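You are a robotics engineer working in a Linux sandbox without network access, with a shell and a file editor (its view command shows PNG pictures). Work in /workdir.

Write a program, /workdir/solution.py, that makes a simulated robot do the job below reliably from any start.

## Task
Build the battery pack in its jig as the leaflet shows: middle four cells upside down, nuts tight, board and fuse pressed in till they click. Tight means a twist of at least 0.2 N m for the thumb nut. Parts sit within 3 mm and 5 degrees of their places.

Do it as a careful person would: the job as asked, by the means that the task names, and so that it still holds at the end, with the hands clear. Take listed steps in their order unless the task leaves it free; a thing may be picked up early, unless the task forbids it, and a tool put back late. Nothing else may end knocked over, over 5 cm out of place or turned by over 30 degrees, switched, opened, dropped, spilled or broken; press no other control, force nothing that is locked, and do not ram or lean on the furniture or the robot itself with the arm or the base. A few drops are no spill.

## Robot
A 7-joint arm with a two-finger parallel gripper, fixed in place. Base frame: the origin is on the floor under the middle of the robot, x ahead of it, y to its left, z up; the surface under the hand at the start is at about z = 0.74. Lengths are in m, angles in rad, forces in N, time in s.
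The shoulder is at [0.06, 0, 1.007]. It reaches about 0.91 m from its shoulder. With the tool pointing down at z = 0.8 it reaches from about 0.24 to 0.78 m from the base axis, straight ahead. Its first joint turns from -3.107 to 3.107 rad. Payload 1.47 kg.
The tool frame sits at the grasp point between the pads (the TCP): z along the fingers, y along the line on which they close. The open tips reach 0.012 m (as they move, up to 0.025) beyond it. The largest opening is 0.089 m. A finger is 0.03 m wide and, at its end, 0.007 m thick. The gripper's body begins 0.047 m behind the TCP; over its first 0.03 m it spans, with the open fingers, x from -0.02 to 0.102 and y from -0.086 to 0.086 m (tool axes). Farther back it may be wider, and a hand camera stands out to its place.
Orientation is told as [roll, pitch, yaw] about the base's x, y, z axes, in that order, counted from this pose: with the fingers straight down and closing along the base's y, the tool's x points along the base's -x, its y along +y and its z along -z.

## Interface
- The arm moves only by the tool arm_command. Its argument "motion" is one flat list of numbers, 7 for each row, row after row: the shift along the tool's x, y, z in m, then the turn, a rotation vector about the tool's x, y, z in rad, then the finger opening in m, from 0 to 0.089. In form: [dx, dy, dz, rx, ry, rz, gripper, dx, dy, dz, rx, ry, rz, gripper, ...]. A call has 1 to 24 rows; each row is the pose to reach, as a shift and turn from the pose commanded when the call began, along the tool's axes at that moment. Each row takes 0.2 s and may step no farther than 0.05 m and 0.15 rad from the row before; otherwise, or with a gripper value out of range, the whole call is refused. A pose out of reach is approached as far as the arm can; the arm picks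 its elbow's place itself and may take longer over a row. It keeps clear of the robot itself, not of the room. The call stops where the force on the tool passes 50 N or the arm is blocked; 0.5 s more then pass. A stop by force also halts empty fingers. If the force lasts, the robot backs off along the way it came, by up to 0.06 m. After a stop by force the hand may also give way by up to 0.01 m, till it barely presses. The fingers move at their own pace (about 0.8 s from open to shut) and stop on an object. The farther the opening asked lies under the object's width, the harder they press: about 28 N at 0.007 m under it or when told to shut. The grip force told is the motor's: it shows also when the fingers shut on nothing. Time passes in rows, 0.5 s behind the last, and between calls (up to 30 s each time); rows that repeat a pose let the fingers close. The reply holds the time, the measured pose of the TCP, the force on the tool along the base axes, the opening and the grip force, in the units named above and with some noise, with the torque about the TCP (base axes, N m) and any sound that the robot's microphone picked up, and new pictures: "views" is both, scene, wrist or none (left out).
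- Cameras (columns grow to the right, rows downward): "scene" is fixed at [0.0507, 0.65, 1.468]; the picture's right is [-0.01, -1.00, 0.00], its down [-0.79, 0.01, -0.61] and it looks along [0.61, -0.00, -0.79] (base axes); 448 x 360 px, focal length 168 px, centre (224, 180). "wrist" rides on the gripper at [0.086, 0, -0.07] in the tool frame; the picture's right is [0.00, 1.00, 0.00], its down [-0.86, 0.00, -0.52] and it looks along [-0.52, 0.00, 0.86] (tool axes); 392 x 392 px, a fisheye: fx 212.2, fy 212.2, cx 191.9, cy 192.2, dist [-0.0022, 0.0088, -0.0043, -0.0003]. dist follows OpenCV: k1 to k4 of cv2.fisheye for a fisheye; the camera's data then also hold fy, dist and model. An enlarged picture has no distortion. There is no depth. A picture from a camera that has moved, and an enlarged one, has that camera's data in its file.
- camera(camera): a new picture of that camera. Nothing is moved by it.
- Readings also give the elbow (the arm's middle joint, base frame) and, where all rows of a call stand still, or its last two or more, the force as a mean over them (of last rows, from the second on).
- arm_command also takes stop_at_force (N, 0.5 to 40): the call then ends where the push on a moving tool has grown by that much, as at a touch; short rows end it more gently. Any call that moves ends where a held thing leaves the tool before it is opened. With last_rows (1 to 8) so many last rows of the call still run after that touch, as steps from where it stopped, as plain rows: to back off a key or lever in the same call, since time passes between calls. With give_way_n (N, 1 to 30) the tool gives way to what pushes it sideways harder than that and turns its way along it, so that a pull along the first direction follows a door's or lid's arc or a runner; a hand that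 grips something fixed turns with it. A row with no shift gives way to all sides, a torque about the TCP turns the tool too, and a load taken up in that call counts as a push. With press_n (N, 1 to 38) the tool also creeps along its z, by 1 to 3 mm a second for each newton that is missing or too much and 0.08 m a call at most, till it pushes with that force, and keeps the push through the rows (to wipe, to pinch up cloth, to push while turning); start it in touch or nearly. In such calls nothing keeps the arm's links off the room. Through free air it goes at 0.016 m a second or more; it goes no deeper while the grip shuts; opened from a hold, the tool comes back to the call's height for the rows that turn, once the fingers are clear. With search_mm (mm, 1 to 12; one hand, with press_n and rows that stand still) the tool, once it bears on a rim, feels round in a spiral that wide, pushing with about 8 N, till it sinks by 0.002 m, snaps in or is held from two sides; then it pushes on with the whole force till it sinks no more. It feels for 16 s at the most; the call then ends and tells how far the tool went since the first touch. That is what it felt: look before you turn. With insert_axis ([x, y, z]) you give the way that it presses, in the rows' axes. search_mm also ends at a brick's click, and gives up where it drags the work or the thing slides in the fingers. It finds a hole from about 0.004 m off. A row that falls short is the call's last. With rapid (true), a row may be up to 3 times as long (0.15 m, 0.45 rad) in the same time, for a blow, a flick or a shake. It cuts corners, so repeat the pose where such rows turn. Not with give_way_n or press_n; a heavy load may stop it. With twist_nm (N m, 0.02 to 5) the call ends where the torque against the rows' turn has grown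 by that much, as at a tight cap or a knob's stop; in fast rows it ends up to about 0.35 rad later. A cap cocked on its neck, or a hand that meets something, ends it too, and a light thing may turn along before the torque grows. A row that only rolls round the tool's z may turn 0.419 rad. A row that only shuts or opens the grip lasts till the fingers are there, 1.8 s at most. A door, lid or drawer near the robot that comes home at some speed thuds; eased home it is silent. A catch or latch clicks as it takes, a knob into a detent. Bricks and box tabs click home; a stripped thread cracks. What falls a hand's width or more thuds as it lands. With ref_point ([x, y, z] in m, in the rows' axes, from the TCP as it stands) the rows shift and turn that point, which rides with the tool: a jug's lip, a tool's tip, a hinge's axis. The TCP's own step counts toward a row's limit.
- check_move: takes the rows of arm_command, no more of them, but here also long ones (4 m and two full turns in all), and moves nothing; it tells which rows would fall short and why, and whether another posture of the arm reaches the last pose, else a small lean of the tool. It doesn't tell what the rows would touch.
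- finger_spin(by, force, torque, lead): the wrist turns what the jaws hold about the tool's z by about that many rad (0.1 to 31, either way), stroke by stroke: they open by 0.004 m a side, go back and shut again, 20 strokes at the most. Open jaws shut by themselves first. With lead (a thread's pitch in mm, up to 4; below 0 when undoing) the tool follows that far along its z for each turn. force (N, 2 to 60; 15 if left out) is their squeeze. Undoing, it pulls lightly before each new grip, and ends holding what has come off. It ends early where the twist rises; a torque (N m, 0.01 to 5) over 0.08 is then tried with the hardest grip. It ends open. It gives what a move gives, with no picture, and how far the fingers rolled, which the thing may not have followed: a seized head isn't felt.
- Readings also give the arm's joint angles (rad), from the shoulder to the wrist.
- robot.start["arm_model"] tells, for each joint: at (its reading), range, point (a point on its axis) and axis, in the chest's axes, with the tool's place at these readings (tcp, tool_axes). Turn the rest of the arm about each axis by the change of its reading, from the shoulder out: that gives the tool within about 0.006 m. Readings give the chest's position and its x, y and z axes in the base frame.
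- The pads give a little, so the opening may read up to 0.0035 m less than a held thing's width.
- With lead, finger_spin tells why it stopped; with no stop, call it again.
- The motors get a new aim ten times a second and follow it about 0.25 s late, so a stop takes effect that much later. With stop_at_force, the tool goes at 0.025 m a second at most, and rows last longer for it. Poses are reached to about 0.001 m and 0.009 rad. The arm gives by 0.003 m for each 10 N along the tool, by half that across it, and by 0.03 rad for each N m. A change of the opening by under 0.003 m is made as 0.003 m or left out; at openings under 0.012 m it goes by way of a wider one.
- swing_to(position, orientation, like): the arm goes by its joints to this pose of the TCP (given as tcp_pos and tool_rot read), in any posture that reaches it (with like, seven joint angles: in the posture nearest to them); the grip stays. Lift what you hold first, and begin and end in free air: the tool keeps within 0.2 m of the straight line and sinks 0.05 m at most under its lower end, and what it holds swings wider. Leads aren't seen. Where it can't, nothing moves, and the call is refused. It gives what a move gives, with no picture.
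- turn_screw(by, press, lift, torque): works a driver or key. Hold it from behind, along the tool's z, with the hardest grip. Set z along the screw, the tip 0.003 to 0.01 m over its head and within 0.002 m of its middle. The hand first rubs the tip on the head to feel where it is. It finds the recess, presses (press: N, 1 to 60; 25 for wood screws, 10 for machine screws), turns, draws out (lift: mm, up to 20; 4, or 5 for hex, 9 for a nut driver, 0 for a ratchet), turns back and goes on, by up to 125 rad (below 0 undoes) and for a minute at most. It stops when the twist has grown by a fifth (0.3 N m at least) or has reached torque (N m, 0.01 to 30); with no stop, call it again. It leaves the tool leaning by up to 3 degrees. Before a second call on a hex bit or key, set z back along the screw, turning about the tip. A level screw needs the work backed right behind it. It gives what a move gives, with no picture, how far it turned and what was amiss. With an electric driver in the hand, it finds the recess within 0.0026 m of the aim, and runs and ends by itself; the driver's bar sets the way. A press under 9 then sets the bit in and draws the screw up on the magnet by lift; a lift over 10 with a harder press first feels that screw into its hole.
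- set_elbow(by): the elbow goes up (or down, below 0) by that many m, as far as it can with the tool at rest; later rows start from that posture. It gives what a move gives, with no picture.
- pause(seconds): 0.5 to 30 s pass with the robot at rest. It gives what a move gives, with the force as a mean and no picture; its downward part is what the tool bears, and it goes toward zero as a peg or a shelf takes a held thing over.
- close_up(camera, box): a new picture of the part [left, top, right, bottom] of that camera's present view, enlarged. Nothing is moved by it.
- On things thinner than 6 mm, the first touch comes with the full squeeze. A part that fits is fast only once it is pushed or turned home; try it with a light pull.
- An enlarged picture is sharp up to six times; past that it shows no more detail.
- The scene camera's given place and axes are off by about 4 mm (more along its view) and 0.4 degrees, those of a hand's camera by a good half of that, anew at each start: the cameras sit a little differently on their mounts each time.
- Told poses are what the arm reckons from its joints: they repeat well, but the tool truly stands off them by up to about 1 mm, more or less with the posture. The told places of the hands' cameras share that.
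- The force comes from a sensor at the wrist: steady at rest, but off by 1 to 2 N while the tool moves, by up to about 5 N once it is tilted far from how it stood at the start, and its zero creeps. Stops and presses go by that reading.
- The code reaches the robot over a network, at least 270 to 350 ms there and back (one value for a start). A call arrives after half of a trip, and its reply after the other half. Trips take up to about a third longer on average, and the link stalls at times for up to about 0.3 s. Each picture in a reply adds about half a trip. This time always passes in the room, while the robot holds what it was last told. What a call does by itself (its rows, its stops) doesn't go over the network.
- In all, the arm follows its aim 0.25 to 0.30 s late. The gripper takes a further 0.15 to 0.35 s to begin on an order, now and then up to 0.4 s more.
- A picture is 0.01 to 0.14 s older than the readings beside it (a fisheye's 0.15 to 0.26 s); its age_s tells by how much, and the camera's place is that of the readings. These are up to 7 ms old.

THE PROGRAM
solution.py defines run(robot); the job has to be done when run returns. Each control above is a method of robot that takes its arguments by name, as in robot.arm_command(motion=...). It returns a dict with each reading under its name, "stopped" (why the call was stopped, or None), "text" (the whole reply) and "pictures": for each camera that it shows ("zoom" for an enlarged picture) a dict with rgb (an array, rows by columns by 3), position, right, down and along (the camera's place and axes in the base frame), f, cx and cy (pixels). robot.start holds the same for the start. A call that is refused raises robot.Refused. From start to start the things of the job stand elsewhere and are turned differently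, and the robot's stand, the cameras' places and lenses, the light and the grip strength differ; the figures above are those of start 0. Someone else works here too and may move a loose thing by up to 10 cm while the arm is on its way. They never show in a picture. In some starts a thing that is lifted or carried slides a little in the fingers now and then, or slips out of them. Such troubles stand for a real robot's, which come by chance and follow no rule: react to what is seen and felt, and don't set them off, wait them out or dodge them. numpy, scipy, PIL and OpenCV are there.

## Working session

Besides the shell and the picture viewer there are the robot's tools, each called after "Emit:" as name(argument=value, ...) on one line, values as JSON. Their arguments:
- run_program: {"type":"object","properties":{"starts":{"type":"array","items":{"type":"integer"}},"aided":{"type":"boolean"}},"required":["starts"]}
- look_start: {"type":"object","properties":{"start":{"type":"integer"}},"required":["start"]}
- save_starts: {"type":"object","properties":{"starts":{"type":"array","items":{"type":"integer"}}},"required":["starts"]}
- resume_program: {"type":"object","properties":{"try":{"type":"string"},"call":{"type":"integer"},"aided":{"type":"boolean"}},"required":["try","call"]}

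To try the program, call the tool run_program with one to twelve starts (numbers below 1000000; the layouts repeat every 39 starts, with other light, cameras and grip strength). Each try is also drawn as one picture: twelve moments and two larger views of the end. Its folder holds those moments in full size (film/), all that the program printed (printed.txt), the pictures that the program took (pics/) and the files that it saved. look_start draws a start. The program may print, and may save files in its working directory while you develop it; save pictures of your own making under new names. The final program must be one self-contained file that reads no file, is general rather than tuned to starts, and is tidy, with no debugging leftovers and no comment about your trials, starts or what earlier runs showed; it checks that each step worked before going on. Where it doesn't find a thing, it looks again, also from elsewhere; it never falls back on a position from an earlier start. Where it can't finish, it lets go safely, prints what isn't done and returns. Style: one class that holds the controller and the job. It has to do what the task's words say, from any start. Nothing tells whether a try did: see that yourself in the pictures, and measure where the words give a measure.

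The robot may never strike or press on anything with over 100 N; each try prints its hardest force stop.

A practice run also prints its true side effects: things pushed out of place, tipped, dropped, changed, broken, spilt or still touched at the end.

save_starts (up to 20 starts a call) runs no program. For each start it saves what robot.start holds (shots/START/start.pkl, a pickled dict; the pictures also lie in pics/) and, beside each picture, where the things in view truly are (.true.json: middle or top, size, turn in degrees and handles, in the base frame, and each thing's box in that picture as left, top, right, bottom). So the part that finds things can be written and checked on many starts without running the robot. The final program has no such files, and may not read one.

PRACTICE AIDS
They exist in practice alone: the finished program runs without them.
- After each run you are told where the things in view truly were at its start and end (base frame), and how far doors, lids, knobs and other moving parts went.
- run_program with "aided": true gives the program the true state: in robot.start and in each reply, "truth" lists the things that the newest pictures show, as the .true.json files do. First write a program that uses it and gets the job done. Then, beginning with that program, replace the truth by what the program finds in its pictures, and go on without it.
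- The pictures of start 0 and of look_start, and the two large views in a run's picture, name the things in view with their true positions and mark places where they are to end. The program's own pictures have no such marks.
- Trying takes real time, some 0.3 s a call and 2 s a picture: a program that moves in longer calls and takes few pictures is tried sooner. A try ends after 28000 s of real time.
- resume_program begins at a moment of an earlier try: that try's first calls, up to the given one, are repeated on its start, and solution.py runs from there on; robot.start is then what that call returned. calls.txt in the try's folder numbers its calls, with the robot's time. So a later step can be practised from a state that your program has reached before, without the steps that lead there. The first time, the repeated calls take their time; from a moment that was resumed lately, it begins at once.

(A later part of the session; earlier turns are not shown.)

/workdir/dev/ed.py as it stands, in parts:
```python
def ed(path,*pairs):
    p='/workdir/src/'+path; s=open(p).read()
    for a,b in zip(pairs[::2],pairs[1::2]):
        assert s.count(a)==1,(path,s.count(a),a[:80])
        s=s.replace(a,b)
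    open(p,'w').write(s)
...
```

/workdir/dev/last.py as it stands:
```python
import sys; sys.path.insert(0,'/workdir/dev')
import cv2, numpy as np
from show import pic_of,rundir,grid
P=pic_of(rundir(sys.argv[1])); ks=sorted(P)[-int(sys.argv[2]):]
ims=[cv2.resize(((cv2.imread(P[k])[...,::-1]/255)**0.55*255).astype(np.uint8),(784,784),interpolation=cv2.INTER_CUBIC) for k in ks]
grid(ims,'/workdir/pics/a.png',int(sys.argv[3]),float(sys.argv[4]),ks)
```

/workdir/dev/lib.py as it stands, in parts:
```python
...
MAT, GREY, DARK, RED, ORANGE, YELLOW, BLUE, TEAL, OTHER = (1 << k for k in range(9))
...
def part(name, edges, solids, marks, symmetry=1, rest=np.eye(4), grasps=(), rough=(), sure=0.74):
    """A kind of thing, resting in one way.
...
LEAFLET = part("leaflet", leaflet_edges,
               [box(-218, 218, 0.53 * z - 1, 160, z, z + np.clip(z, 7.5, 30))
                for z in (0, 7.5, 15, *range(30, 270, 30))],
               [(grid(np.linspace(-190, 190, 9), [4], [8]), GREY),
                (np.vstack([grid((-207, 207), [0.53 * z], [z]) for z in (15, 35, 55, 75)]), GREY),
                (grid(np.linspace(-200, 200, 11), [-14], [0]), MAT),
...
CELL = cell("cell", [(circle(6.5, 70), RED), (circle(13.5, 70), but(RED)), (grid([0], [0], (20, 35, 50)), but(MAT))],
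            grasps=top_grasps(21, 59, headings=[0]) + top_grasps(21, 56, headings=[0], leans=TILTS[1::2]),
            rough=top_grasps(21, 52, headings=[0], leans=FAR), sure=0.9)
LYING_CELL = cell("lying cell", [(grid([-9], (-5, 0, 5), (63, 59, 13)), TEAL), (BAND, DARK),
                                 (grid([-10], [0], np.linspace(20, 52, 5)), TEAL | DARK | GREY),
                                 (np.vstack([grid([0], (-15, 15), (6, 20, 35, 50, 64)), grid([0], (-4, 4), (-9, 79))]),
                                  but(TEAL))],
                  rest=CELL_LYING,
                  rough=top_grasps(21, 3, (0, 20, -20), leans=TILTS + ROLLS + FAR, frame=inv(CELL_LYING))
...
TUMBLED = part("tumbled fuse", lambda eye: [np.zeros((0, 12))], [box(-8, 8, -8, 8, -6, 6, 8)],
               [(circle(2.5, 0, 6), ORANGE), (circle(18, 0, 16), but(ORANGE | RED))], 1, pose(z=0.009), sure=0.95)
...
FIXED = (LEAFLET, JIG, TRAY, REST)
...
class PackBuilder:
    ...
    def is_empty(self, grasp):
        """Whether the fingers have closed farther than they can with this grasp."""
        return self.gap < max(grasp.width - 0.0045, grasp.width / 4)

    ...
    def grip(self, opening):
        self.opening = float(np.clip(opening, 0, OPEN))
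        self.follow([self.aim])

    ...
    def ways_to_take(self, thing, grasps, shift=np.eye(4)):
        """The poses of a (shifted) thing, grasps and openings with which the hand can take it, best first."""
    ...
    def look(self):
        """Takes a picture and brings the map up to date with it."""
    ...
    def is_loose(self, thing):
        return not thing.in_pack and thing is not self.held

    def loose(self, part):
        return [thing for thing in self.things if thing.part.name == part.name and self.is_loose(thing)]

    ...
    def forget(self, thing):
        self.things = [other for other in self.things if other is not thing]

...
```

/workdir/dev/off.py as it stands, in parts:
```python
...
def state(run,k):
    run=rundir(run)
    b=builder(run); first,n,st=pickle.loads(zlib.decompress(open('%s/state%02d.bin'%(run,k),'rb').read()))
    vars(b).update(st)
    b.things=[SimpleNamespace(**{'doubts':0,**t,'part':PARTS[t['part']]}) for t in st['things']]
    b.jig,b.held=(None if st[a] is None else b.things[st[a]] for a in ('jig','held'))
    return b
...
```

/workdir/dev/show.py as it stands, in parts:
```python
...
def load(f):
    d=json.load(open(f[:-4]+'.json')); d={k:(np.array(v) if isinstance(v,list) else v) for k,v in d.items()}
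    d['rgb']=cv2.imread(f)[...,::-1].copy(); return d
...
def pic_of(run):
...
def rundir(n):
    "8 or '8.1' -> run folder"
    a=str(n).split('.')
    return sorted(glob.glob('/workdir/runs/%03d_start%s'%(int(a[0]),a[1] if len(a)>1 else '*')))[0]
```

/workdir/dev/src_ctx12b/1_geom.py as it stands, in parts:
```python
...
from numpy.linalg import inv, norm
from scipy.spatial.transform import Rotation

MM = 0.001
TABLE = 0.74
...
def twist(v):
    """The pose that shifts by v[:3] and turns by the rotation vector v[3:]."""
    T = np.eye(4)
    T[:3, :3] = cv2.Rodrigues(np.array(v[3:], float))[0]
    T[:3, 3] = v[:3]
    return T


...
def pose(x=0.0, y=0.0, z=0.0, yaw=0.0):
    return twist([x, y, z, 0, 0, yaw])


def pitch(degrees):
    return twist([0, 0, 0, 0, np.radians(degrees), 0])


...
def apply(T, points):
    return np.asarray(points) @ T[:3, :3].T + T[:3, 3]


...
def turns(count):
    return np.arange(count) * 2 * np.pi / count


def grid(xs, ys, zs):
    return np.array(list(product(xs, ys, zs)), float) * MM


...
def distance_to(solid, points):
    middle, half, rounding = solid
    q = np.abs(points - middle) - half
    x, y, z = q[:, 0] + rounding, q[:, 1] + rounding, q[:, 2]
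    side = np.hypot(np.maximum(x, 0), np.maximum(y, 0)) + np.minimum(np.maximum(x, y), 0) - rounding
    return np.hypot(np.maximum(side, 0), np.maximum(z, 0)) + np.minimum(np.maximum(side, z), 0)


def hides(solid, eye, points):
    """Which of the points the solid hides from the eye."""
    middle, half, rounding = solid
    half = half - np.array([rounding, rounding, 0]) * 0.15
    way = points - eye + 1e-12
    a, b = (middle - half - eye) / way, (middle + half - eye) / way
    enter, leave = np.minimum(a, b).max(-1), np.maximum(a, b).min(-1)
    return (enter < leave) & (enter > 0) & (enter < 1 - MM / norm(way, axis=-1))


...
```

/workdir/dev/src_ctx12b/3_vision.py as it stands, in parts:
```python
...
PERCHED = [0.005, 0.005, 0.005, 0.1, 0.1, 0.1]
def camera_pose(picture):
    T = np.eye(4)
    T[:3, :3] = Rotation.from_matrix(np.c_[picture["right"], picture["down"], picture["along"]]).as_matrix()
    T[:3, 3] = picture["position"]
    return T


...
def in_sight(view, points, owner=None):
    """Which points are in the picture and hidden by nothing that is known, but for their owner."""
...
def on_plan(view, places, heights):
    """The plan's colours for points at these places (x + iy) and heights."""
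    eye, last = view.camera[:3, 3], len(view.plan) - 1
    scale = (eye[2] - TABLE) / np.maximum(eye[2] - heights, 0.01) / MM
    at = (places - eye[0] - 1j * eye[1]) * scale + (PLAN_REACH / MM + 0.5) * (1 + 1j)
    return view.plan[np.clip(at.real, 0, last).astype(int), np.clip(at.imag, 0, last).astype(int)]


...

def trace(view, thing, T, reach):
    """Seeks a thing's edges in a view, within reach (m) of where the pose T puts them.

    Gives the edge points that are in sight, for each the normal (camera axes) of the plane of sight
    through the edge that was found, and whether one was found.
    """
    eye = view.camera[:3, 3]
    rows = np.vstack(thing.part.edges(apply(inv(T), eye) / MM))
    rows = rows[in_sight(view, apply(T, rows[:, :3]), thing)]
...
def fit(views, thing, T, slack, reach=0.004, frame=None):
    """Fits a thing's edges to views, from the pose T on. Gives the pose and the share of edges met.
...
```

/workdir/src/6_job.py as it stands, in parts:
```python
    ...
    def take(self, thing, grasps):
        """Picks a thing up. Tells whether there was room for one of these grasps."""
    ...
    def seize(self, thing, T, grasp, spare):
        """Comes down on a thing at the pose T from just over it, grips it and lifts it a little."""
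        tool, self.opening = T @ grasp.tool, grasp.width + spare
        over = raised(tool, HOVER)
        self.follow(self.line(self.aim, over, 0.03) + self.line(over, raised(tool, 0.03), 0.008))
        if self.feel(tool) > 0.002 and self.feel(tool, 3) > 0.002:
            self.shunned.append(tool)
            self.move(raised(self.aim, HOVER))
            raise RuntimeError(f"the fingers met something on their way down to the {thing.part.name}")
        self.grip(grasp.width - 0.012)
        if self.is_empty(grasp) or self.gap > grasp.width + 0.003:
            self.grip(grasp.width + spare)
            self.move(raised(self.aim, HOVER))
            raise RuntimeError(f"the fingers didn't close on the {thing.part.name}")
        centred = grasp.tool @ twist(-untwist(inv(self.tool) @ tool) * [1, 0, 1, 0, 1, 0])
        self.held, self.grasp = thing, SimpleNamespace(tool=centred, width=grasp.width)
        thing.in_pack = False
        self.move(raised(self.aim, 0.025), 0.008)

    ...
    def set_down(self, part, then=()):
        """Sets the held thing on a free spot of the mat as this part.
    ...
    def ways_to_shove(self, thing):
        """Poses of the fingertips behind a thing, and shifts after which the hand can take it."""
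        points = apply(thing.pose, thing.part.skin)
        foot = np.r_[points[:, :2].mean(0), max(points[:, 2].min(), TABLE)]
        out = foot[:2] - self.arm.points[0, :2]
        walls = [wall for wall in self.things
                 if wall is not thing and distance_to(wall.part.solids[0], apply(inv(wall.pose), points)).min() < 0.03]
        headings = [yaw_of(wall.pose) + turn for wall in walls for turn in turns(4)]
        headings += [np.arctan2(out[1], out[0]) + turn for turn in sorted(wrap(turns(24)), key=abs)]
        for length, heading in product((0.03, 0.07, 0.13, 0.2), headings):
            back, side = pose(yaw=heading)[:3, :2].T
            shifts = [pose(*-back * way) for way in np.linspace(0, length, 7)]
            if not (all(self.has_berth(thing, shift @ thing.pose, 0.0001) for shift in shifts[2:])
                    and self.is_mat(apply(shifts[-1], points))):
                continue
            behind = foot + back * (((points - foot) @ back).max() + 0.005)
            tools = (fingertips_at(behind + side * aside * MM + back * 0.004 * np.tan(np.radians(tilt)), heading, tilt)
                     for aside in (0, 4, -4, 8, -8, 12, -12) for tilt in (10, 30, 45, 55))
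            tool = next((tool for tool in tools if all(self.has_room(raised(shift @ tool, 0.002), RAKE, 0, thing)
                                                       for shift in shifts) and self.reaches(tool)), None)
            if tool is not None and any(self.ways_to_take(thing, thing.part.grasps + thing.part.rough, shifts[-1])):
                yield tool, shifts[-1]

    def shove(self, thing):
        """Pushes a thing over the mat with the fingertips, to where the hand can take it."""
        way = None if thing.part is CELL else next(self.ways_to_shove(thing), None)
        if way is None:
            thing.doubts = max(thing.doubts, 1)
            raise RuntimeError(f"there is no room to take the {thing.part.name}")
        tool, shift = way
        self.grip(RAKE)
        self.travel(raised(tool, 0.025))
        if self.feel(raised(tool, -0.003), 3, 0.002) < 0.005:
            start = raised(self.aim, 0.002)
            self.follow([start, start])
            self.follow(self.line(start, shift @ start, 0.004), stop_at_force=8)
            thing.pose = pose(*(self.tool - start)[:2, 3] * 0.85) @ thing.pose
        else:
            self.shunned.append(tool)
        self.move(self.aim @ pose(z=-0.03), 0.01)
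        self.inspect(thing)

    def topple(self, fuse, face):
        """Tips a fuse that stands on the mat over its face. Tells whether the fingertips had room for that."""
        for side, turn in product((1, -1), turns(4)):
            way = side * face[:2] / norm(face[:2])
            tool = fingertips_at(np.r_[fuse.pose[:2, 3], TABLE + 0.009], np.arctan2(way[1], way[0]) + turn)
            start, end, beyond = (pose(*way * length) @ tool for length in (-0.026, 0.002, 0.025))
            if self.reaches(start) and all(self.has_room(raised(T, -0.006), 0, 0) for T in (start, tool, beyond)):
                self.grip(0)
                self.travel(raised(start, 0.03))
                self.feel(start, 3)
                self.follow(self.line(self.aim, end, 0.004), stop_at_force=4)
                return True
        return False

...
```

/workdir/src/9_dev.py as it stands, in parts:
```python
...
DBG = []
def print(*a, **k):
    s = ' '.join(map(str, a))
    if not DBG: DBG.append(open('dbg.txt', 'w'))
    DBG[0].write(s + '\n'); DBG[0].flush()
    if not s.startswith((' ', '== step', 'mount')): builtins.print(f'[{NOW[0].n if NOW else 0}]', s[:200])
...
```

```bash
cd /workdir; sed -n 331,610p src/6_job.py; cat src/9_dev.py
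```

```text
            self.push(6)
            print('   plug eased', (apply(inv(seen), self.held.pose[:3, 3]) / MM).round(2), ((self.force - self.idle) @ seen[:3, :3]).round(1), self.clicked)  #DBG
            if self.clicked:
                return seat
            if height < 0.006 and self.check_hold() and self.held.pose[2, 3] < seen[2, 3] + 0.004:
                return raised(seat, 0.003)
            self.follow([raised(self.aim, 0.005)])
            self.move(raised(goal, 0.0145))
            if height < 0.006:
                raise RuntimeError("the fuse has slid in the fingers")
        raise RuntimeError("the fuse doesn't go in")

    def leave(self, target):
        """Lets go of a part in the pack. Tells whether it then sits at its place."""
        thing = self.let_go(0.006)
        thing.pose, thing.in_pack, self.opening = target, True, max(self.opening, 0.05)
        self.move(raised(self.aim, 0.04))
        return self.sits(thing, target)

    def put_in(self, target, depth, within=0.00035):
        """Puts the held part at its place; where it comes to lie askew, it takes it and tries again."""
        thing = self.held
        for _ in range(3):
            seat = self.insert(target, depth, within)
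            if self.leave(seat) or self.sits_as_seen_from_above(thing, seat):
                return
            if thing.score < SEEN:
                self.forget(thing)
                break
            way = next(self.ways_to_take(thing, [self.grasp] + thing.part.grasps), None)
            if way is None:
                break
            self.retake(thing, way)
        raise RuntimeError(f"the {thing.part.name} doesn't sit at its place")

    def press_home(self):
        """Pushes harder and harder till a click is heard; then takes the load off."""
        start = self.tool
        for force in (12, 23, 34, 45):
            self.push(force, over=start)
            print('   push', force, self.tool[:3, 3], self.force, self.clicked)  #DBG
            if self.clicked:
                break
        self.push(0)

    def press_on(self, part, seat):
        """Presses a part home with the fingertips. Tells whether they met it where it should be."""
        top = max((middle + [0, 0, half[2]] for middle, half, _ in part.solids), key=lambda point: point[2])
        tools = [fingertips_at(apply(seat, top), yaw_of(seat) + turn) for turn in turns(4)]
        tool = next((tool for tool in tools if self.reaches(tool)), tools[0])
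        self.grip(0)
        self.travel(raised(tool, 0.02))
        met = 0.002 < self.feel(raised(tool, -0.004), 3, 0.002) < 0.012
        print('   fingertips', round((self.tool - tool)[2, 3], 4))  #DBG
        if met:
            self.press_home()
        self.move(raised(self.aim, 0.03))
        self.grip(0.05)
        self.move(raised(self.aim, 0.03))
        return met

    def click_home(self, thing, seat):
        """Makes sure that a part in the pack has clicked and sits; if not, it is pressed home."""
        seat = min(self.equals(thing.part, seat), key=lambda T: angle_between(T, thing.pose))
        left = thing.pose
        if self.clicked and self.is_seated(thing, seat):
            return
        if thing.score < SEEN:
            self.sits_as_seen_from_above(thing, left)
        if thing.score < SEEN or not self.press_on(thing.part, seat):
            self.forget(thing)
            self.lost = thing
            raise RuntimeError(f"the {thing.part.name} hasn't stayed in its place")
        if not (self.clicked and self.is_seated(thing, seat)):
            raise RuntimeError(f"the {thing.part.name} hasn't clicked home")

    # ------------------------------------------------------------ the steps

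    def get_ready(self):
        self.find_jig()
        self.calibrate()
        self.survey()
        self.build([("making room", self.clear_round_jig)])

    def clear_round_jig(self):
        """Moves a strip away from the jig where the pack, once it has grown, would be in the hand's way."""
        for thing in self.loose(LONG_STRIP) + self.loose(SHORT_STRIP):
            with self.pack_foreseen():
                cramped = not any(self.ways_to_take(thing, thing.part.grasps))
            if cramped and not thing.doubts and self.take(thing, thing.part.grasps + thing.part.rough):
                with self.pack_foreseen():
                    self.set_down(thing.part, thing.part.grasps)

    @contextmanager
    def pack_foreseen(self):
        pack = self.add(PACK, self.jig.pose)
        try:
            yield
        finally:
            self.forget(pack)

    def next_cell(self, grasps):
        """A cell to go on with: one that lies, else one that stands outside the tray, else any."""
        cells = sorted(self.find(CELL, LYING_CELL), key=lambda cell: (
            cell.part is CELL, cell.pose[2, 3] > TABLE + 0.002, apart(cell.pose, self.jig.pose)))
        handy = (cell for cell in cells if cell.part is cells[0].part
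                 and any(self.ways_to_take(cell, grasps if cell.part is CELL else cell.part.rough)))
        return next(handy, cells[0])

    def set_cell(self, x, y):
        """Sets a cell in. One that goes upside down is first laid down and then taken by its other end."""
        turned = abs(x) < 25
        cell = self.next_cell(PLUS_END if turned else CELL.grasps)
        if cell.part is CELL and turned:
            self.fetch(cell, PLUS_END)
            self.set_down(LYING_CELL, MINUS_END)
        if cell.part is LYING_CELL:
            self.fetch(cell, MINUS_END if turned else PLUS_END)
        else:
            self.fetch(cell, CELL.grasps)
        self.put_in(self.seat(x, y, 6) @ (UPSIDE_DOWN if turned else np.eye(4)), 0.07, 0.001)

    def set_part(self, part, x, z, depth, base=None):
        self.fetch(self.find(part)[0], part.grasps)
        self.put_in(self.seat(x, 0, z, base), depth)

    def upright_nut(self):
        """A nut that stands on its hub; one that doesn't is turned over, by a quarter at a time."""
        nut = self.find(NUT)[0]
        for _ in range(5):
            self.inspect(nut)
            if nut.part is NUT:
                return nut
            turned = NUT if nut.part is NUT_ON_EDGE else NUT_ON_EDGE
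            self.fetch(nut, nut.part.grasps)
            self.set_down(turned, turned.grasps)
        raise RuntimeError("a nut doesn't come to stand on its hub")

    def set_nut(self, x):
        """Starts a nut on its stud, if there is none yet, and runs it down till it is tight."""
        seat = self.seat(x, 0, 83)
        nut = self.placed(NUT, seat)
        if nut:
            way = next(self.ways_to_take(nut, NUT.grasps), None)
            if way is None:
                raise RuntimeError("there is no room for the fingers round a nut")
            self.opening = way[1].width + way[2]
            self.travel(raised(way[0] @ way[1].tool, 0.02))
            self.feel(way[0] @ way[1].tool)
        else:
            self.fetch(self.upright_nut(), NUT.grasps)
            self.insert(raised(seat, 0.0065), 0.0035)
            if self.tool[2, 2] > -np.cos(0.04):
                raise RuntimeError("the nut has tilted in the fingers")
            self.follow([self.aim @ pose(yaw=0.3 * k) for k in range(1, 8)], press_n=5, twist_nm=0.15)
            nut, self.held = self.held, None
            nut.in_pack = True
        tight = self.tighten(nut, seat)
        self.opening = 0.05
        self.move(raised(self.aim, HOVER), 0.015)
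        if not (tight and self.sits(nut, seat)):
            raise RuntimeError("a nut isn't tight on the lid")

    def tighten(self, nut, seat):
        """Turns the nut between the fingers till it is tight. Tells whether it came tight."""
        axis, home = self.tool[:2, 3], (seat @ NUT.grasps[0].tool)[2, 3]
        for _ in range(6):
            reply = self.call("finger_spin", by=31, lead=1.0, torque=TIGHT)
            self.aim, self.opening = self.tool, self.gap
            nut.pose = raised(seat, max(0, self.tool[2, 3] - home))
            if self.gap < 0.028:
                self.forget(nut)
                break
            slipped_at = re.search(r"about ([\d.]+) N m", reply["stopped"] or "")
            if "rose to the torque" in (reply["stopped"] or "") or (slipped_at and float(slipped_at[1]) > 0.75 * TIGHT):
                return True
            if self.tool[2, 3] < home - 0.002:
                break
            self.settle(tool_pose(*axis, self.tool[2, 3], heading_of(self.tool)), 0.0006)
        return False

    def set_board(self):
        """Presses the board in. It clicks only in line with the lid; if it hasn't, it is put in anew."""
        lid, board = self.placed(LID), self.placed(BOARD)
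        if not board:
            self.fetch(self.find(BOARD)[0], BOARD.grasps)
        elif not self.clicked:
            self.sits_as_seen_from_above(lid, lid.pose)
            self.take(board, BOARD.grasps)
        seat = self.seat(12.5, 0, 83.3, LID)
        if self.held:
            self.clicked = False
            seat = raised(self.insert(raised(seat, 0.004), 0.009), -0.004)
            self.press_home()
            self.leave(seat)
        self.click_home(self.placed(BOARD), seat)

    def flat_fuse(self):
        """The fuse, once it lies flat on the mat."""
        for _ in range(6):
            fuse = self.find(FUSE, TUMBLED)[0]
            if fuse.part is FUSE and not fuse.doubts and fuse.pose[2, 3] < TABLE + 0.006:
                return fuse
            self.lay_flat(fuse)
        raise RuntimeError("the fuse doesn't come to lie flat")

    def set_fuse(self):
        seat = self.seat(16, 0, 91.6, BOARD)
        if not self.placed(FUSE):
            self.fetch(self.flat_fuse(), FUSE.grasps)
            self.clicked = False
            self.leave(self.plug(seat))
        self.click_home(self.placed(FUSE), seat)

    def steps(self):
        return [("finding the jig and the parts", self.get_ready),
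                *[(f"cell {k + 1}", self.set_cell, x, y) for k, (x, y) in enumerate(POCKETS)],
                ("upper cell holder", self.set_part, UPPER, 0, 64, 0.030),
                ("long strip", self.set_part, LONG_STRIP, -25.4, 76, 0.003, UPPER),
                ("short strip", self.set_part, SHORT_STRIP, 50.4, 76, 0.003, UPPER),
                ("lid", self.set_part, LID, 0, 78, 0.019),
                ("first nut", self.set_nut, STUDS[0]),
                ("second nut", self.set_nut, STUDS[1]),
                ("tightening the first nut again", self.set_nut, STUDS[0]),
                ("circuit board", self.set_board),
                ("fuse", self.set_fuse)]

    def recover(self):
        """Frees the hand after a step went wrong, and looks at what is there."""
        if not self.held and self.opening < self.gap - 0.002:
            self.grip(self.gap + 0.008)
        self.rise()
        if self.held:
            self.check_hold()
            self.set_down(self.held.part)
            self.rise()
        self.grip(OPEN)
        self.look()
        if self.lost:
            self.retrieve()

    def give_up(self):
        """Lets go safely: on a free spot, or else on whatever lies below."""
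        with suppress(RuntimeError):
            self.recover()
        with suppress(RuntimeError):
            if self.held:
                self.feel(raised(self.aim, TABLE - self.body(self.aim)[:, 2].min()), 3)
                self.let_go()

    def build(self, steps):
        """Does the steps in their order. Gives the names of those that aren't done."""
        for done, (name, step, *arguments) in enumerate(steps):
            for attempt in range(ATTEMPTS):
                if attempt % 4 == 0:
                    self.shunned.clear()
                try:
                    if attempt:
                        self.recover()
                    step(*arguments)
                    break
                except (RuntimeError, ValueError) as trouble:
                    print(f"{name}: {trouble}")
            else:
                self.give_up()
                return [name for name, *_ in steps[done:]]
        return []

    def work(self):
        undone = self.build(self.steps())
        with suppress(RuntimeError):
            self.rise()
            self.move(raised(self.aim, HOVER))
        print("Not done: " + ", ".join(undone) if undone else "The pack is built.")


def run(robot):
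    PackBuilder(robot).work()


# ================================================================ DEV HARNESS
import pickle, base64, zlib, time, traceback
np.set_printoptions(suppress=True, linewidth=200, precision=4)
RESUME = None
LAST = None
HOOK = None
SKIP = ()
PARTS = {p.name: p for p in SOUGHT}


import builtins
DBG = []
def print(*a, **k):
    s = ' '.join(map(str, a))
    if not DBG: DBG.append(open('dbg.txt', 'w'))
    DBG[0].write(s + '\n'); DBG[0].flush()
    if not s.startswith((' ', '== step', 'mount')): builtins.print(f'[{NOW[0].n if NOW else 0}]', s[:200])
NOW = []


class Proxy:
    def __init__(s, robot, n=0):
        s.r, s.n, s.t, s.truth = robot, n, 0, None
        s.start, s.Refused = robot.start, robot.Refused; NOW.append(s)
        s.log = open('log.txt', 'w'); s.tf = open('truth.pkl', 'wb')

    def __getattr__(s, name):
        def f(**kw):
            try:
                r = getattr(s.r, name)(**kw)
            except s.Refused as e:
                print('  REFUSED', s.n, name, str(e)[:200]); raise
            s.n += 1
            s.t = r.get('t', s.t)
            if r.get('truth') and r.get('pictures'): s.truth = r['truth']; pickle.dump((s.n, s.truth), s.tf); s.tf.flush()
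            o = {k: v for k, v in kw.items() if k != 'motion'}
            if 'motion' in kw: o['rows'] = len(kw['motion']) // 7; o['last'] = np.round(kw['motion'][-7:], 4).tolist()
            if name == 'swing_to': o = {k: np.round(v, 3).tolist() for k, v in o.items()}
            keys = {k: v for k, v in r.items() if k not in ('text', 'pictures', 'truth', 'elbow', 'chest position', 'chest axes', 'ft_torque') and not k.startswith('joints allow') and v is not None}
            s.log.write(f'{s.n} {name} {o} -> {keys}\n'); s.log.flush()
            extra = {k: (v[:75] if k == 'stopped' else v) for k, v in keys.items() if not k.startswith('stopped in') and k not in ('t', 'tcp_pos', 'tool_rot', 'contact_force', 'finger_gap', 'gripper_force', 'joint angles', 'mean force', 'stops so far')}
            if extra and 'tcp_pos' in r and not (len(extra) == 1 and 'changed by as much' in str(r.get('stopped'))): print(f'  [{s.n}] {name}', r['tcp_pos'], 'F', r['contact_force'], 'gap', r['finger_gap'], str(extra)[:330])
            return r
        return f


def debug(self, tag, view, thing, T, share, frame=None):
    P = self.robot
    d = untwist(inv(frame if frame is not None else pose(*thing.pose[:3, 3])) @ T @ inv(thing.pose) @ (frame if frame is not None else pose(*thing.pose[:3, 3])))
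    msg = f'  [{P.n}] {tag} {thing.part.name} share {share:.2f} change {(d[:3] * 1000).round(1)} {np.degrees(d[3:]).round(1)}'
    mid = apply(T, thing.part.corners.mean(0))
    msg += f' at {mid.round(4)}'
    truth = P.truth['things'] if isinstance(P.truth, dict) else P.truth
    if truth:
        best = min(truth, key=lambda t: norm(np.array(t.get('centre', [9, 9, 9])) - mid))
        e = mid - best.get('centre', [9, 9, 9])
        if norm(e) < 0.03: msg += f" | vs {best['name'][:12]} {(e * 1000).round(1)} tilt {best.get('tilt')}"
    FULL.write(msg + '\n'); FULL.flush()
    if share < 0.6 or tag == 'jig' or (tag == 'sits' and thing.part.symmetry) or np.abs(d[:3]).max() > (0.002 if tag != 'measure' else 0.006): print(msg)
    im = cv2.resize((view.image[..., ::-1] * 255).astype(np.uint8), None, fx=2, fy=2, interpolation=cv2.INTER_CUBIC)
    local, normals, found = trace(view, thing, T, 0.0005)
    if len(local):
        miss = misses(view, T, local, normals)[0]
        for (u, v), ok in zip(project(view, apply(T, local)), found & (np.abs(miss) < 0.6 + view.f[0] / 1000)):
            cv2.circle(im, (int(u * 2 + 1), int(v * 2 + 1)), 1, (255, 0, 255) if ok else (0, 255, 255), -1)
    cv2.imwrite(f'd{P.n:04d}_{tag}_{len(glob_(P.n, tag))}.jpg', im)
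    pickle.dump(dict(camera=view.camera, part=thing.part.name, T=T, before=thing.pose, tool=self.tool, gap=self.gap, n=P.n, tag=tag,
                     things=[(t.part.name, t.pose, t is thing) for t in self.things]), FITS); FITS.flush()


def glob_(n, tag):
    import glob
    return glob.glob(f'd{n:04d}_{tag}_*.jpg')


def trace_(self, tag, thing):
    self.robot.log.write(f'# {tag} {thing.part.name} {thing.score:.2f} {thing.pose[:3, 3].round(3)} {np.degrees(yaw_of(thing.pose)):.0f}\n')


PackBuilder.debug, PackBuilder.trace_ = debug, trace_


def save(b, k):
    st = {a: v for a, v in vars(b).items() if a not in ('robot', 'things', 'jig', 'held', 'lost')}
    st['things'] = [dict(vars(t), part=t.part.name) for t in b.things]
    st['jig'] = next((i for i, t in enumerate(b.things) if t is b.jig), None)
    st['held'] = next((i for i, t in enumerate(b.things) if t is b.held), None)
    st['lens'] = dict(b.lens, rgb=np.zeros_like(b.lens['rgb']))
    open(f'state{k:02d}.bin', 'wb').write(zlib.compress(pickle.dumps((k, b.robot.n, st))))


def run(robot):
    global FITS, FULL
    FULL = open('fits.txt', 'w')
    FITS = open('fits.pkl', 'wb')
    first = 0
    if RESUME:
        first, n, st = pickle.loads(zlib.decompress(base64.b64decode(RESUME)))
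        b = PackBuilder.__new__(PackBuilder)
        vars(b).update(st)
        b.robot = Proxy(robot, n)
        b.things = [SimpleNamespace(**{'doubts': 0, **t, 'part': PARTS[t['part']]}) for t in st['things']]
        b.jig, b.held = (None if st[a] is None else b.things[st[a]] for a in ('jig', 'held'))
        vars(b).setdefault('avoided', []); vars(b).setdefault('bias', np.zeros(3)); vars(b)['lost'] = None; vars(b).setdefault('clicked', False); vars(b).setdefault('force', np.zeros(3))
    else:
        b = PackBuilder(Proxy(robot))
    if HOOK:
        return HOOK(b)
    steps = b.steps()
    for k in range(first, len(steps) if LAST is None else LAST + 1):
        if k in SKIP: continue
        save(b, k)
        print(f'== step {k} {steps[k][0]} call {b.robot.n} t {b.robot.t} cpu {time.process_time():.0f}')
        if b.build(steps[k:k + 1]):
            break
    else:
        save(b, k + 1)
    with suppress(RuntimeError): b.rise()
    print(f'== end call {b.robot.n} t {b.robot.t} cpu {time.process_time():.0f}')
    for t in b.things:
        if not t.in_pack: print('   map', t.part.name, round(t.score, 2), t.pose[:3, 3].round(3), round(np.degrees(yaw_of(t.pose)))) if LAST == 0 and (t.part is not CELL or t.pose[2, 3] < 0.742) else 0
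    print('   cells', len(b.loose(CELL)))
```

```bash
cd /workdir; ls -d tries/04[5-9]* tries/05* 2>/dev/null || ls; cat dev/h11.py dev/h2.py; cat dev/off.py
```

```text
__pycache__
build.sh
cl.sh
dev
lg.sh
mk.py
mont.py
ov.py
pics
runs
shots
solution.py
src
start0
sum.sh
def hook(b):
    b.call('pause', seconds=0.5); b.aim = b.tool; b.opening = b.gap
    for t in b.loose(FUSE) + b.loose(TUMBLED): b.forget(t)
    b.build(b.steps()[21:22])
_put = PackBuilder.way_in
DONE = {}
def way_in(self, target, most=0.02):
    part = self.held.part
    rng = np.random.default_rng(int(abs(self.jig.pose[0, 3]) * 1e7) + self.robot.n)
    n = sum(t.in_pack for t in self.things)
    key = (part.name if 'cell' != part.name[-4:] else 'cell', n)
    wanted = DROP(part, n)
    if wanted and key not in DONE:
        DONE[key] = 1
        T = _put(self, target, most)[0]
        x, y = rng.uniform(-0.09, 0.09), rng.uniform(-0.025, 0.025)
        place = apply(self.jig.pose, [x, y, 0])
        T = pose(*place[:2], T[2, 3], rng.uniform(-0.3, 0.3)) @ pose(*-T[:3, 3]) @ T
        self.travel(self.aloft(T @ self.grasp.tool))
        print('DROP', part.name, round(x, 3), round(y, 3))
        opening = self.opening
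        held, self.held = self.held, None
        self.grip(self.grasp.width + 0.012)
        self.held = held
        pose_ = held.pose
        self.grip(opening)
    return _put(self, target, most)
PackBuilder.way_in = way_in
hook = None
DROP = lambda part, n: part in (CELL, LYING_CELL) and n in (2, 4, 6, 8, 10, 12)
import sys,pickle,time,glob,re; sys.path.insert(0,'/workdir/dev')
import lib
from lib import *
from show import grid as mont, load, pic_of
np.set_printoptions(suppress=True,linewidth=200,precision=3)
from show import rundir
class Fake:
    Refused=KeyError
    def __init__(s,start): s.start=start
def builder(run):
    st=int(run.split('start')[-1])%39
    start=pickle.load(open('/workdir/shots/%d/start.pkl'%st,'rb'))
    b=PackBuilder(Fake(start)); b.debug=lambda *a,**k:None; b.trace_=lambda tag,t:print('   ',tag,t.part.name,round(t.score,2),t.pose[:3,3].round(3))
    return b
def planimg(plan):
    cols={0:(0,0,0),MAT:(60,130,90),GREY:(200,200,200),DARK:(50,50,50),RED:(255,0,0),ORANGE:(255,140,0),YELLOW:(255,255,0),BLUE:(0,0,255),TEAL:(0,220,220),OTHER:(255,0,255)}
    im=np.zeros(plan.shape+(3,),np.uint8)
    for k,c in cols.items(): im[plan==k]=c
    return im[::-1,::-1].copy()

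import zlib
PARTS={p.name:p for p in SOUGHT}
def state(run,k):
    run=rundir(run)
    b=builder(run); first,n,st=pickle.loads(zlib.decompress(open('%s/state%02d.bin'%(run,k),'rb').read()))
    vars(b).update(st)
    b.things=[SimpleNamespace(**{'doubts':0,**t,'part':PARTS[t['part']]}) for t in st['things']]
    b.jig,b.held=(None if st[a] is None else b.things[st[a]] for a in ('jig','held'))
    return b
def mapimg(b,s=800):
    im=np.zeros((900,900,3),np.uint8)+40
    px=lambda p:(int(700-p[1]*s),int(780-p[0]*s))
    for p in np.argwhere(b.mat)*MAP_STEP-MAP_REACH: cv2.circle(im,px(p),2,(50,110,80),-1)
    for t in b.things:
        cv2.polylines(im,[cv2.convexHull(np.array([px(p) for p in apply(t.pose,t.part.corners)]))],True,(255,255,255))
        if t.part is not CELL: cv2.putText(im,t.part.name[:6],px(t.pose[:3,3]),0,0.4,(255,255,0))
    for r in (0.33,0.62): cv2.circle(im,px((0.06,0)),int(r*s),(120,120,255))
    return im,px

def fits(run):
    f=open(rundir(run)+'/fits.pkl','rb'); out=[]
    while True:
        try: out.append(pickle.load(f))
        except EOFError: return out
def fitview(run,e):
    "view and thing of a recorded fit"
    pic=load(pic_of(rundir(run))[e['n']]); view=make_view(pic,e['camera'])
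    things=[SimpleNamespace(part=PARTS[p],pose=T,own=o) for p,T,o in e['things']]
    view.blockers=[(None,e['tool'],hand_solids(e['gap']))]+[(t,t.pose,t.part.solids) for t in things]
    return view,next(t for t in things if t.own)
```

```bash
cd /workdir; ls -d runs/04[5-9]* runs/05*; df -h /workdir | tail -1; cat runs/045_start24/printed.txt | head -30; grep -n "" runs/046_start27/printed.txt | head
```

```text
runs/045_start20
runs/045_start21
runs/045_start22
runs/045_start23
runs/045_start24
runs/045_start25
runs/045_start26
runs/045_start27
runs/045_start28
runs/045_start29
runs/046_start20
runs/046_start21
runs/046_start22
runs/046_start27
runs/047_start22
runs/048_start22
runs/049_start22
runs/050_start22
runs/051_start22
runs/052_start20
/dev/vda        252G  6.2G   75G   8% /
cell 10: the cell slipped out of the fingers
cell 10: there is no room to take the lying cell
cell 12: there is no room to take the lying cell
cell 12: there is no room to take the lying cell
cell 12: there is no room to take the lying cell
cell 12: there is no room to take the lying cell
cell 12: there is no room to take the lying cell
cell 12: there is no room to take the lying cell
cell 12: there is no room to take the lying cell
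Not done: cell 12, upper cell holder, long strip, short strip, lid, first nut, second nut, tightening the first nut again, circuit board, fuse
1:[261] cell 8: the lying cell slipped out of the fingers
2:[299] cell 9: the cell slipped out of the fingers
3:[372] cell 12: the cell slipped out of the fingers
4:[414] cell 12: no cell is to be seen
5:[450] cell 12: no cell is to be seen
6:[452] == end call 452 t 842.0 cpu 69
```

```bash
cd /workdir; cat dev/ed.py; ls runs/045_start24 | head; ls runs/045_start24/film; ls shots | tr '\n' ' '; python3 dev/last.py 45.24 4 2 0.6
```

```text
def ed(path,*pairs):
    p='/workdir/src/'+path; s=open(p).read()
    for a,b in zip(pairs[::2],pairs[1::2]):
        assert s.count(a)==1,(path,s.count(a),a[:80])
        s=s.replace(a,b)
    open(p,'w').write(s)
def rep(path,start,end,new):
    "replace from start up to (not including) end"
    p='/workdir/src/'+path; s=open(p).read()
    assert s.count(start)==1,(path,s.count(start),start)
    a=s.index(start); b=s.index(end,a+1) if end else len(s)
    open(p,'w').write(s[:a]+new+s[b:])
calls.txt
film
film.png
pics
printed.txt
solution.py
00_0s.png
01_32s.png
02_68s.png
03_93s.png
04_139s.png
05_180s.png
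06_257s.png
07_320s.png
08_442s.png
09_548s.png
10_721s.png
11_769s.png
0 1 10 11 12 13 14 15 16 17 18 19 2 3 4 5 6 7 8 9 
```

View /workdir/pics/a.png

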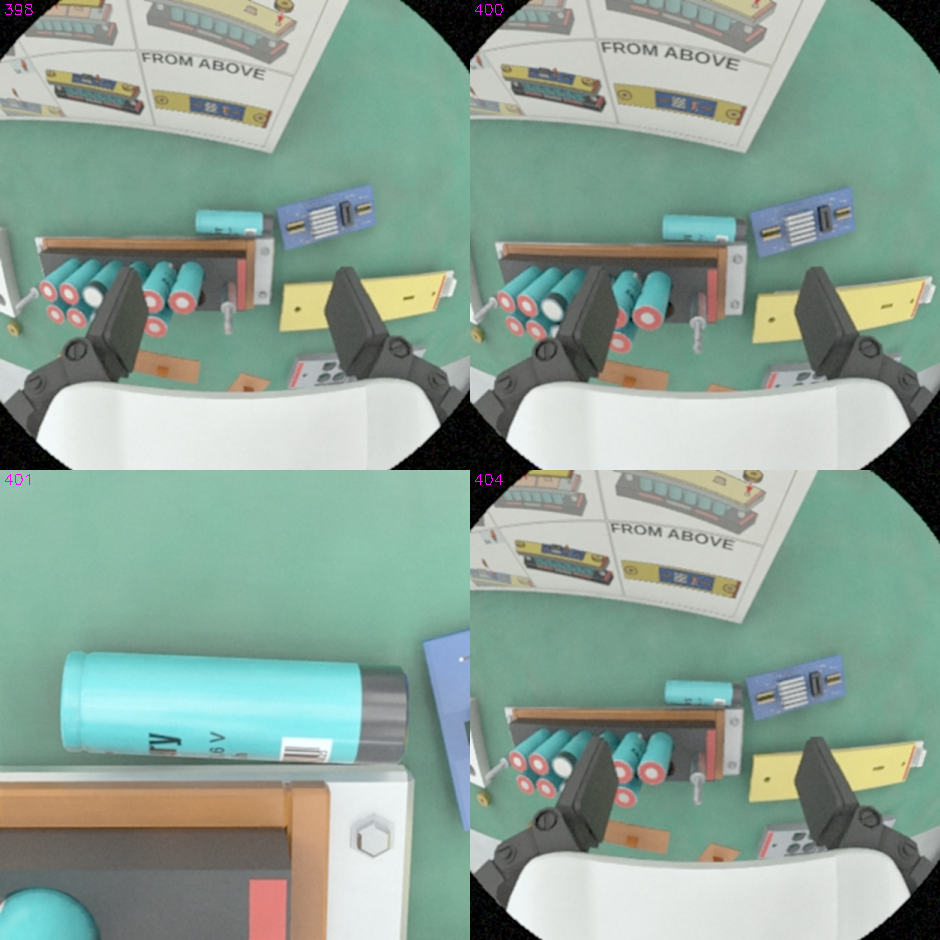

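```bash
cd /workdir/dev; cp -r ../src src_ctx13a; cat > e.py <<'EOF'
from ed import *
ed('6_job.py',
'''        if self.is_empty(grasp) or self.gap > grasp.width + 0.003:
            self.grip(grasp.width + spare)
''','''        if self.is_empty(grasp) or self.gap > grasp.width + 0.003:
            self.shunned.append(tool)
            self.grip(grasp.width + spare)
''',
'''    def shove(self, thing):
        """Pushes a thing over the mat with the fingertips, to where the hand can take it."""
        way = None if thing.part is CELL else next(self.ways_to_shove(thing), None)
        if way is None:
            thing.doubts = max(thing.doubts, 1)
            raise RuntimeError(f"there is no room to take the {thing.part.name}")
        tool, shift = way
''','''    def shove(self, thing):
        """Pushes a thing over the mat with the fingertips, to where the hand can take it."""
        way = next(self.ways_to_shove(thing), None)
        if way is None:
            self.move_neighbour(thing)
            return
        tool, shift = way
''',
'''        for length, heading in product((0.03, 0.07, 0.13, 0.2), headings):
''','''        for length, heading in product(() if thing.part is CELL else (0.03, 0.07, 0.13, 0.2), headings):
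''',
'''    def topple(self, fuse, face):
''','''    def move_neighbour(self, thing):
        """Puts a loose thing aside without which this one could be taken or shoved."""
        points = apply(thing.pose, thing.part.skin)
        for other in sorted(self.things, key=lambda other: away_from(other, points)):
            if (other is not thing and self.is_loose(other) and other.part not in (*FIXED, TUMBLED)
                    and away_from(other, points) < 0.05):
                self.forget(other)
                helps = any(chain(self.ways_to_take(thing, thing.part.rough), self.ways_to_shove(thing)))
                self.things.append(other)
                if helps and self.take(other, other.part.grasps + other.part.rough):
                    self.set_down(other.part, other.part.grasps)
                    return
        thing.doubts = max(thing.doubts, 1)
        raise RuntimeError(f"there is no room to take the {thing.part.name}")

    def topple(self, fuse, face):
''',
'''        walls = [wall for wall in self.things
                 if wall is not thing and distance_to(wall.part.solids[0], apply(inv(wall.pose), points)).min() < 0.03]
''','''        walls = [wall for wall in self.things if wall is not thing and away_from(wall, points) < 0.03]
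''')
ed('1_geom.py','''def hides(solid, eye, points):''','''def away_from(thing, points):
    """The least distance of these points from a thing."""
    return min(distance_to(solid, apply(inv(thing.pose), points)).min() for solid in thing.part.solids)


def hides(solid, eye, points):''')
EOF
python3 e.py; cd ..; ./build.sh lib; python3 dev/last.py 46.27 1 1 0.5 >/dev/null; ./lg.sh 46.27 368 385
```

```text
2193 solution.py
368 arm_c rows=1  op 0.009 [0.1036, 0.6275, 0.8281] [0, 0, -134] F [-0.4, 0.6, 0.3] gap 0.0208  
369 arm_c rows=4  op 0.009 [0.1039, 0.627, 0.8532] [0, 0, -134] F [-0.3, 0.1, -1.0] gap 0.0208  
370 arm_c rows=4  op 0.009 [0.1034, 0.6267, 0.9586] [0, 0, -134] F [-0.4, 0.1, -1.4] gap 0.0208  
371 swing  op None [0.4012, 0.4453, 0.962] [0, 0, -136] F [5.1, -3.0, 0.4] gap 0.0096 the held thing left the tool; the commanded pose is now the  
372 arm_c rows=1  op 0.009 [0.3926, 0.4528, 0.9614] [0, 0, -135] F [-0.2, 0.2, -0.1] gap 0.0096  
373 arm_c rows=1  op 0.089 [0.3926, 0.4528, 0.9613] [0, 0, -135] F [-0.3, 0.0, -0.1] gap 0.089  
374 camera
375 arm_c rows=3  op 0.089 [0.3974, 0.4578, 0.9396] [0, 15, -135] F [-1.2, 0.5, -0.2] gap 0.089  
376 camera
377 swing  op None [0.3461, 0.4397, 0.9312] [0, 0, 15] F [-0.1, 0.5, -0.1] gap 0.089  
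378 camera
379 swing  op None [0.4049, 0.4063, 0.9319] [0, 0, 105] F [-0.5, 0.3, 0.1] gap 0.089  
380 camera
381 arm_c rows=1  op 0.089 [0.4049, 0.4064, 0.932] [0, 0, 105] F [-0.5, 0.2, 0.2] gap 0.089  
382 swing  op None [0.5654, 0.1208, 1.0201] [0, 20, -166] F [-2.0, 0.2, 0.0] gap 0.089  
383 camera
384 swing  op None [0.4945, 0.2853, 1.0203] [0, 20, -147] F [-1.8, 0.1, 0.1] gap 0.089  
385 camera
```

```bash
cd /workdir; ./ov.py 46.27 3 0.6 p373 p376 p378 p380; cat ov.py; cat dev/show.py
```

```text
#!/usr/bin/env python3
"ov.py RUN cols scale n... : overlays (dNNNN) or pictures (pNNN) by call number"
import sys,glob,cv2; sys.path.insert(0,'/workdir/dev')
from show import grid
from show import pic_of,rundir
run=rundir(sys.argv[1]); fs=[]
for a in sys.argv[4:]:
    if a[0]=='p': fs+=[pic_of(run)[int(a[1:])]]
    elif a.isdigit(): fs+=sorted(glob.glob('%s/d%04d_*.jpg'%(run,int(a))))
    else: fs+=sorted(glob.glob('%s/d*_%s_*.jpg'%(run,a)))
ims=[cv2.resize(cv2.imread(f),(784,784),interpolation=cv2.INTER_CUBIC)[...,::-1] for f in fs]
grid(ims,'/workdir/pics/a.png',int(sys.argv[2]),float(sys.argv[3]),[f.split('/')[-1][:-4] for f in fs])
import sys,pickle,cv2,numpy as np
def grid(ims,out,cols,scale=1.0,labels=None):
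    ims=[cv2.resize(np.ascontiguousarray(i[...,::-1]) if i.ndim==3 else cv2.cvtColor(i,cv2.COLOR_GRAY2BGR),None,fx=scale,fy=scale,interpolation=cv2.INTER_CUBIC if scale>1 else cv2.INTER_AREA) for i in ims]
    H=max(i.shape[0] for i in ims);W=max(i.shape[1] for i in ims)
    M=np.zeros(((len(ims)+cols-1)//cols*H,cols*W,3),np.uint8)
    for k,i in enumerate(ims):
        if labels: cv2.putText(i,str(labels[k]),(3,14),0,0.5,(255,0,255),1)
        M[k//cols*H:k//cols*H+i.shape[0],k%cols*W:k%cols*W+i.shape[1]]=i
    cv2.imwrite(out,M)
if __name__=='__main__':
    L=pickle.load(open(sys.argv[1]+'/log.pkl','rb'))
    sel=sys.argv[4:]
    idx=[i for i,e in enumerate(L) if e['tag'] in sel or str(i) in sel or sel==['all']]
    grid([L[i]['pic']['rgb'] for i in idx],'/workdir/pics/a.png',int(sys.argv[2]),float(sys.argv[3]),[f"{i} {L[i]['tag']}" for i in idx])
import json,glob
def load(f):
    d=json.load(open(f[:-4]+'.json')); d={k:(np.array(v) if isinstance(v,list) else v) for k,v in d.items()}
    d['rgb']=cv2.imread(f)[...,::-1].copy(); return d
def loadrun(run): return [load(f) for f in sorted(glob.glob(run+'/pics/*.png'))]

def pic_of(run):
    "call number -> picture file"
    fs=sorted([f for f in glob.glob(run+'/pics/*.png') if 'scene' not in f],key=lambda f:int(f.split('/')[-1].split('_')[0]))
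    import os
    if not os.path.exists(run+'/log.txt'): ns=[int(l.split()[0]) for l in open(run+'/calls.txt') if l.split()[-1] in('camera','close_up')]
    else: ns=[int(l.split()[0]) for l in open(run+'/log.txt') if l[0]!='#' and l.split()[1] in('camera','close_up') and "'scene'" not in l]
    d=dict(zip(ns[::-1],fs[::-1])); d.setdefault(0,fs[0]); return d


def rundir(n):
    "8 or '8.1' -> run folder"
    a=str(n).split('.')
    return sorted(glob.glob('/workdir/runs/%03d_start%s'%(int(a[0]),a[1] if len(a)>1 else '*')))[0]Traceback (most recent call last):
  File "/workdir/./ov.py", line 8, in <module>
    if a[0]=='p': fs+=[pic_of(run)[int(a[1:])]]
                       ~~~~~~~~~~~^^^^^^^^^^^^
KeyError: 373
```

```bash
cd /workdir; ./ov.py 46.27 2 0.6 p374 p376 p378 p380
```

```text
(no output)
```

View /workdir/pics/a.png

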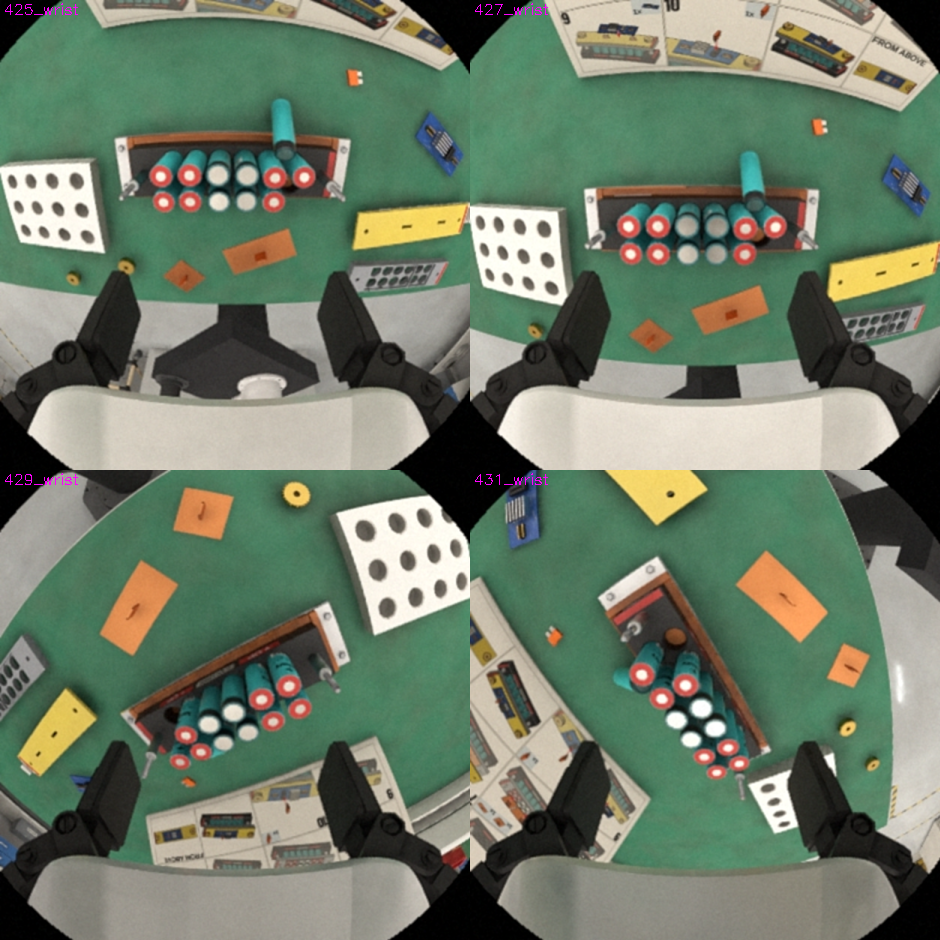

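```bash
cd /workdir/dev; cat > e.py <<'EOF'
from ed import *
ed('1_geom.py','from scipy.spatial.transform import Rotation\n','from scipy.ndimage import gaussian_filter, map_coordinates\nfrom scipy.spatial.transform import Rotation\n')
ed('3_vision.py','''def trace(view, thing, T, reach):''','''def stray_teal(views, points):
    """For each point, how much the views tell for teal there that no known cell and no drawing explains."""
    shown = [on_plan(view, points[:, 0] + 1j * points[:, 1], points[:, 2]) for view in views]
    likely = (np.equal(shown, TEAL).sum(0) > 0) & (np.equal(shown, MAT).sum(0) < 2)
    merit, points = np.where(likely, 0.0, -1.0), points[likely]
    for view, colours in zip(views, shown):
        eye, colours = view.camera[:3, 3], colours[likely]
        others = [entry for entry in view.blockers if entry[0] and entry[0].part in (CELL, LYING_CELL, LEAFLET)]
        behind = eye + (points - eye) * ((TABLE - eye[2]) / (points[:, 2:] - eye[2]))
        stray = in_sight(SimpleNamespace(**{**vars(view), "blockers": others}), behind)
        value = np.select([colours == TEAL, colours == 0, colours & (DARK | GREY | RED) > 0],
                          [0.25 + 0.75 * stray, 0, -0.4], -1)
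        merit[likely] += value * in_sight(view, points) / len(views)
    return np.maximum(merit, -0.3)


def stray_cells(views, near):
    """The poses near a place, best first and at any slope, at which a cell would explain stray teal."""
    xs, zs, origin = np.arange(-220, 221, 5), np.arange(0, 125, 5), np.r_[near[:2], TABLE]
    points = grid(xs, xs, zs) + origin
    merit = gaussian_filter(stray_teal(views, points).reshape(len(xs), len(xs), -1), 1.0)
    middles = points[np.argsort(-merit.ravel())[:600]]
    attitudes = np.array([pose(yaw=yaw) @ pitch(90 - slope) for slope in range(0, 91, 10)
                          for yaw in turns(max(1, round(36 * np.cos(np.radians(slope)))))])
    lines = middles[:, None, None] + attitudes[:, None, :3, 2] * np.linspace(-0.026, 0.026, 7)[:, None]
    scores = map_coordinates(merit, np.moveaxis(lines - points[0], -1, 0) / 0.005, order=1, cval=-0.3).mean(2)
    found = []
    while len(found) < 6 and scores.max() > 0.05:
        i, k = np.unravel_index(scores.argmax(), scores.shape)
        found.append(pose(*middles[i]) @ attitudes[k])
        print('   stray', scores.max().round(2), middles[i], attitudes[k][:3, 2].round(2))  #DBG
        scores[np.ix_(norm(middles - middles[i], axis=1) < 0.012,
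                      np.abs(attitudes[:, :3, 2] @ attitudes[k, :3, 2]) > 0.95)] = -1
    return [T @ flip @ pose(z=-0.04) for T in found for flip in (np.eye(4), twist([0, 0, 0, np.pi, 0, 0]))]


def trace(view, thing, T, reach):''')
EOF
python3 e.py; cd ..; ./build.sh lib; cat > dev/t_stray.py <<'EOF'
from off import *
run=rundir('46.27'); b=state('46.27',12)
P=pic_of(run)
for t in b.loose(CELL): b.forget(t)
views=[]
for n in (374,376,378,380):
    pic=load(P[n]); b.tool=camera_pose(pic)@inv(b.mount); b.aim=b.tool; b.gap=0.089; b.bias=np.zeros(3)
    b.robot.camera=lambda camera:{'pictures':{'wrist':pic}}
    views.append(b.look())
for vs in (views,views[1:]):
    t0=time.time(); G=stray_cells(vs,np.array([0.40,0.445])); print(time.time()-t0)
    for T in G:
        T2,share=fit(vs,SimpleNamespace(part=LYING_CELL),T,PERCHED,0.005)
        print(round(share,2),apply(T2,[0,0,0.035]),T2[:3,2])
    print(time.time()-t0)
EOF
cd dev; python3 t_stray.py
```

```text
2193 solution.pyTraceback (most recent call last):
  File "/workdir/dev/t_stray.py", line 2, in <module>
    run=rundir('46.27'); b=state('46.27',12)
                           ~~~~~^^^^^^^^^^^^
  File "/workdir/dev/off.py", line 25, in state
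    b=builder(run); first,n,st=pickle.loads(zlib.decompress(open('%s/state%02d.bin'%(run,k),'rb').read()))
  File "/workdir/dev/off.py", line 12, in builder
    start=pickle.load(open('/workdir/shots/%d/start.pkl'%st,'rb'))
                      ~~~~^^^^^^^^^^^^^^^^^^^^^^^^^^^^^^^^^^^^^^^
FileNotFoundError: [Errno 2] No such file or directory: '/workdir/shots/27/start.pkl'
```

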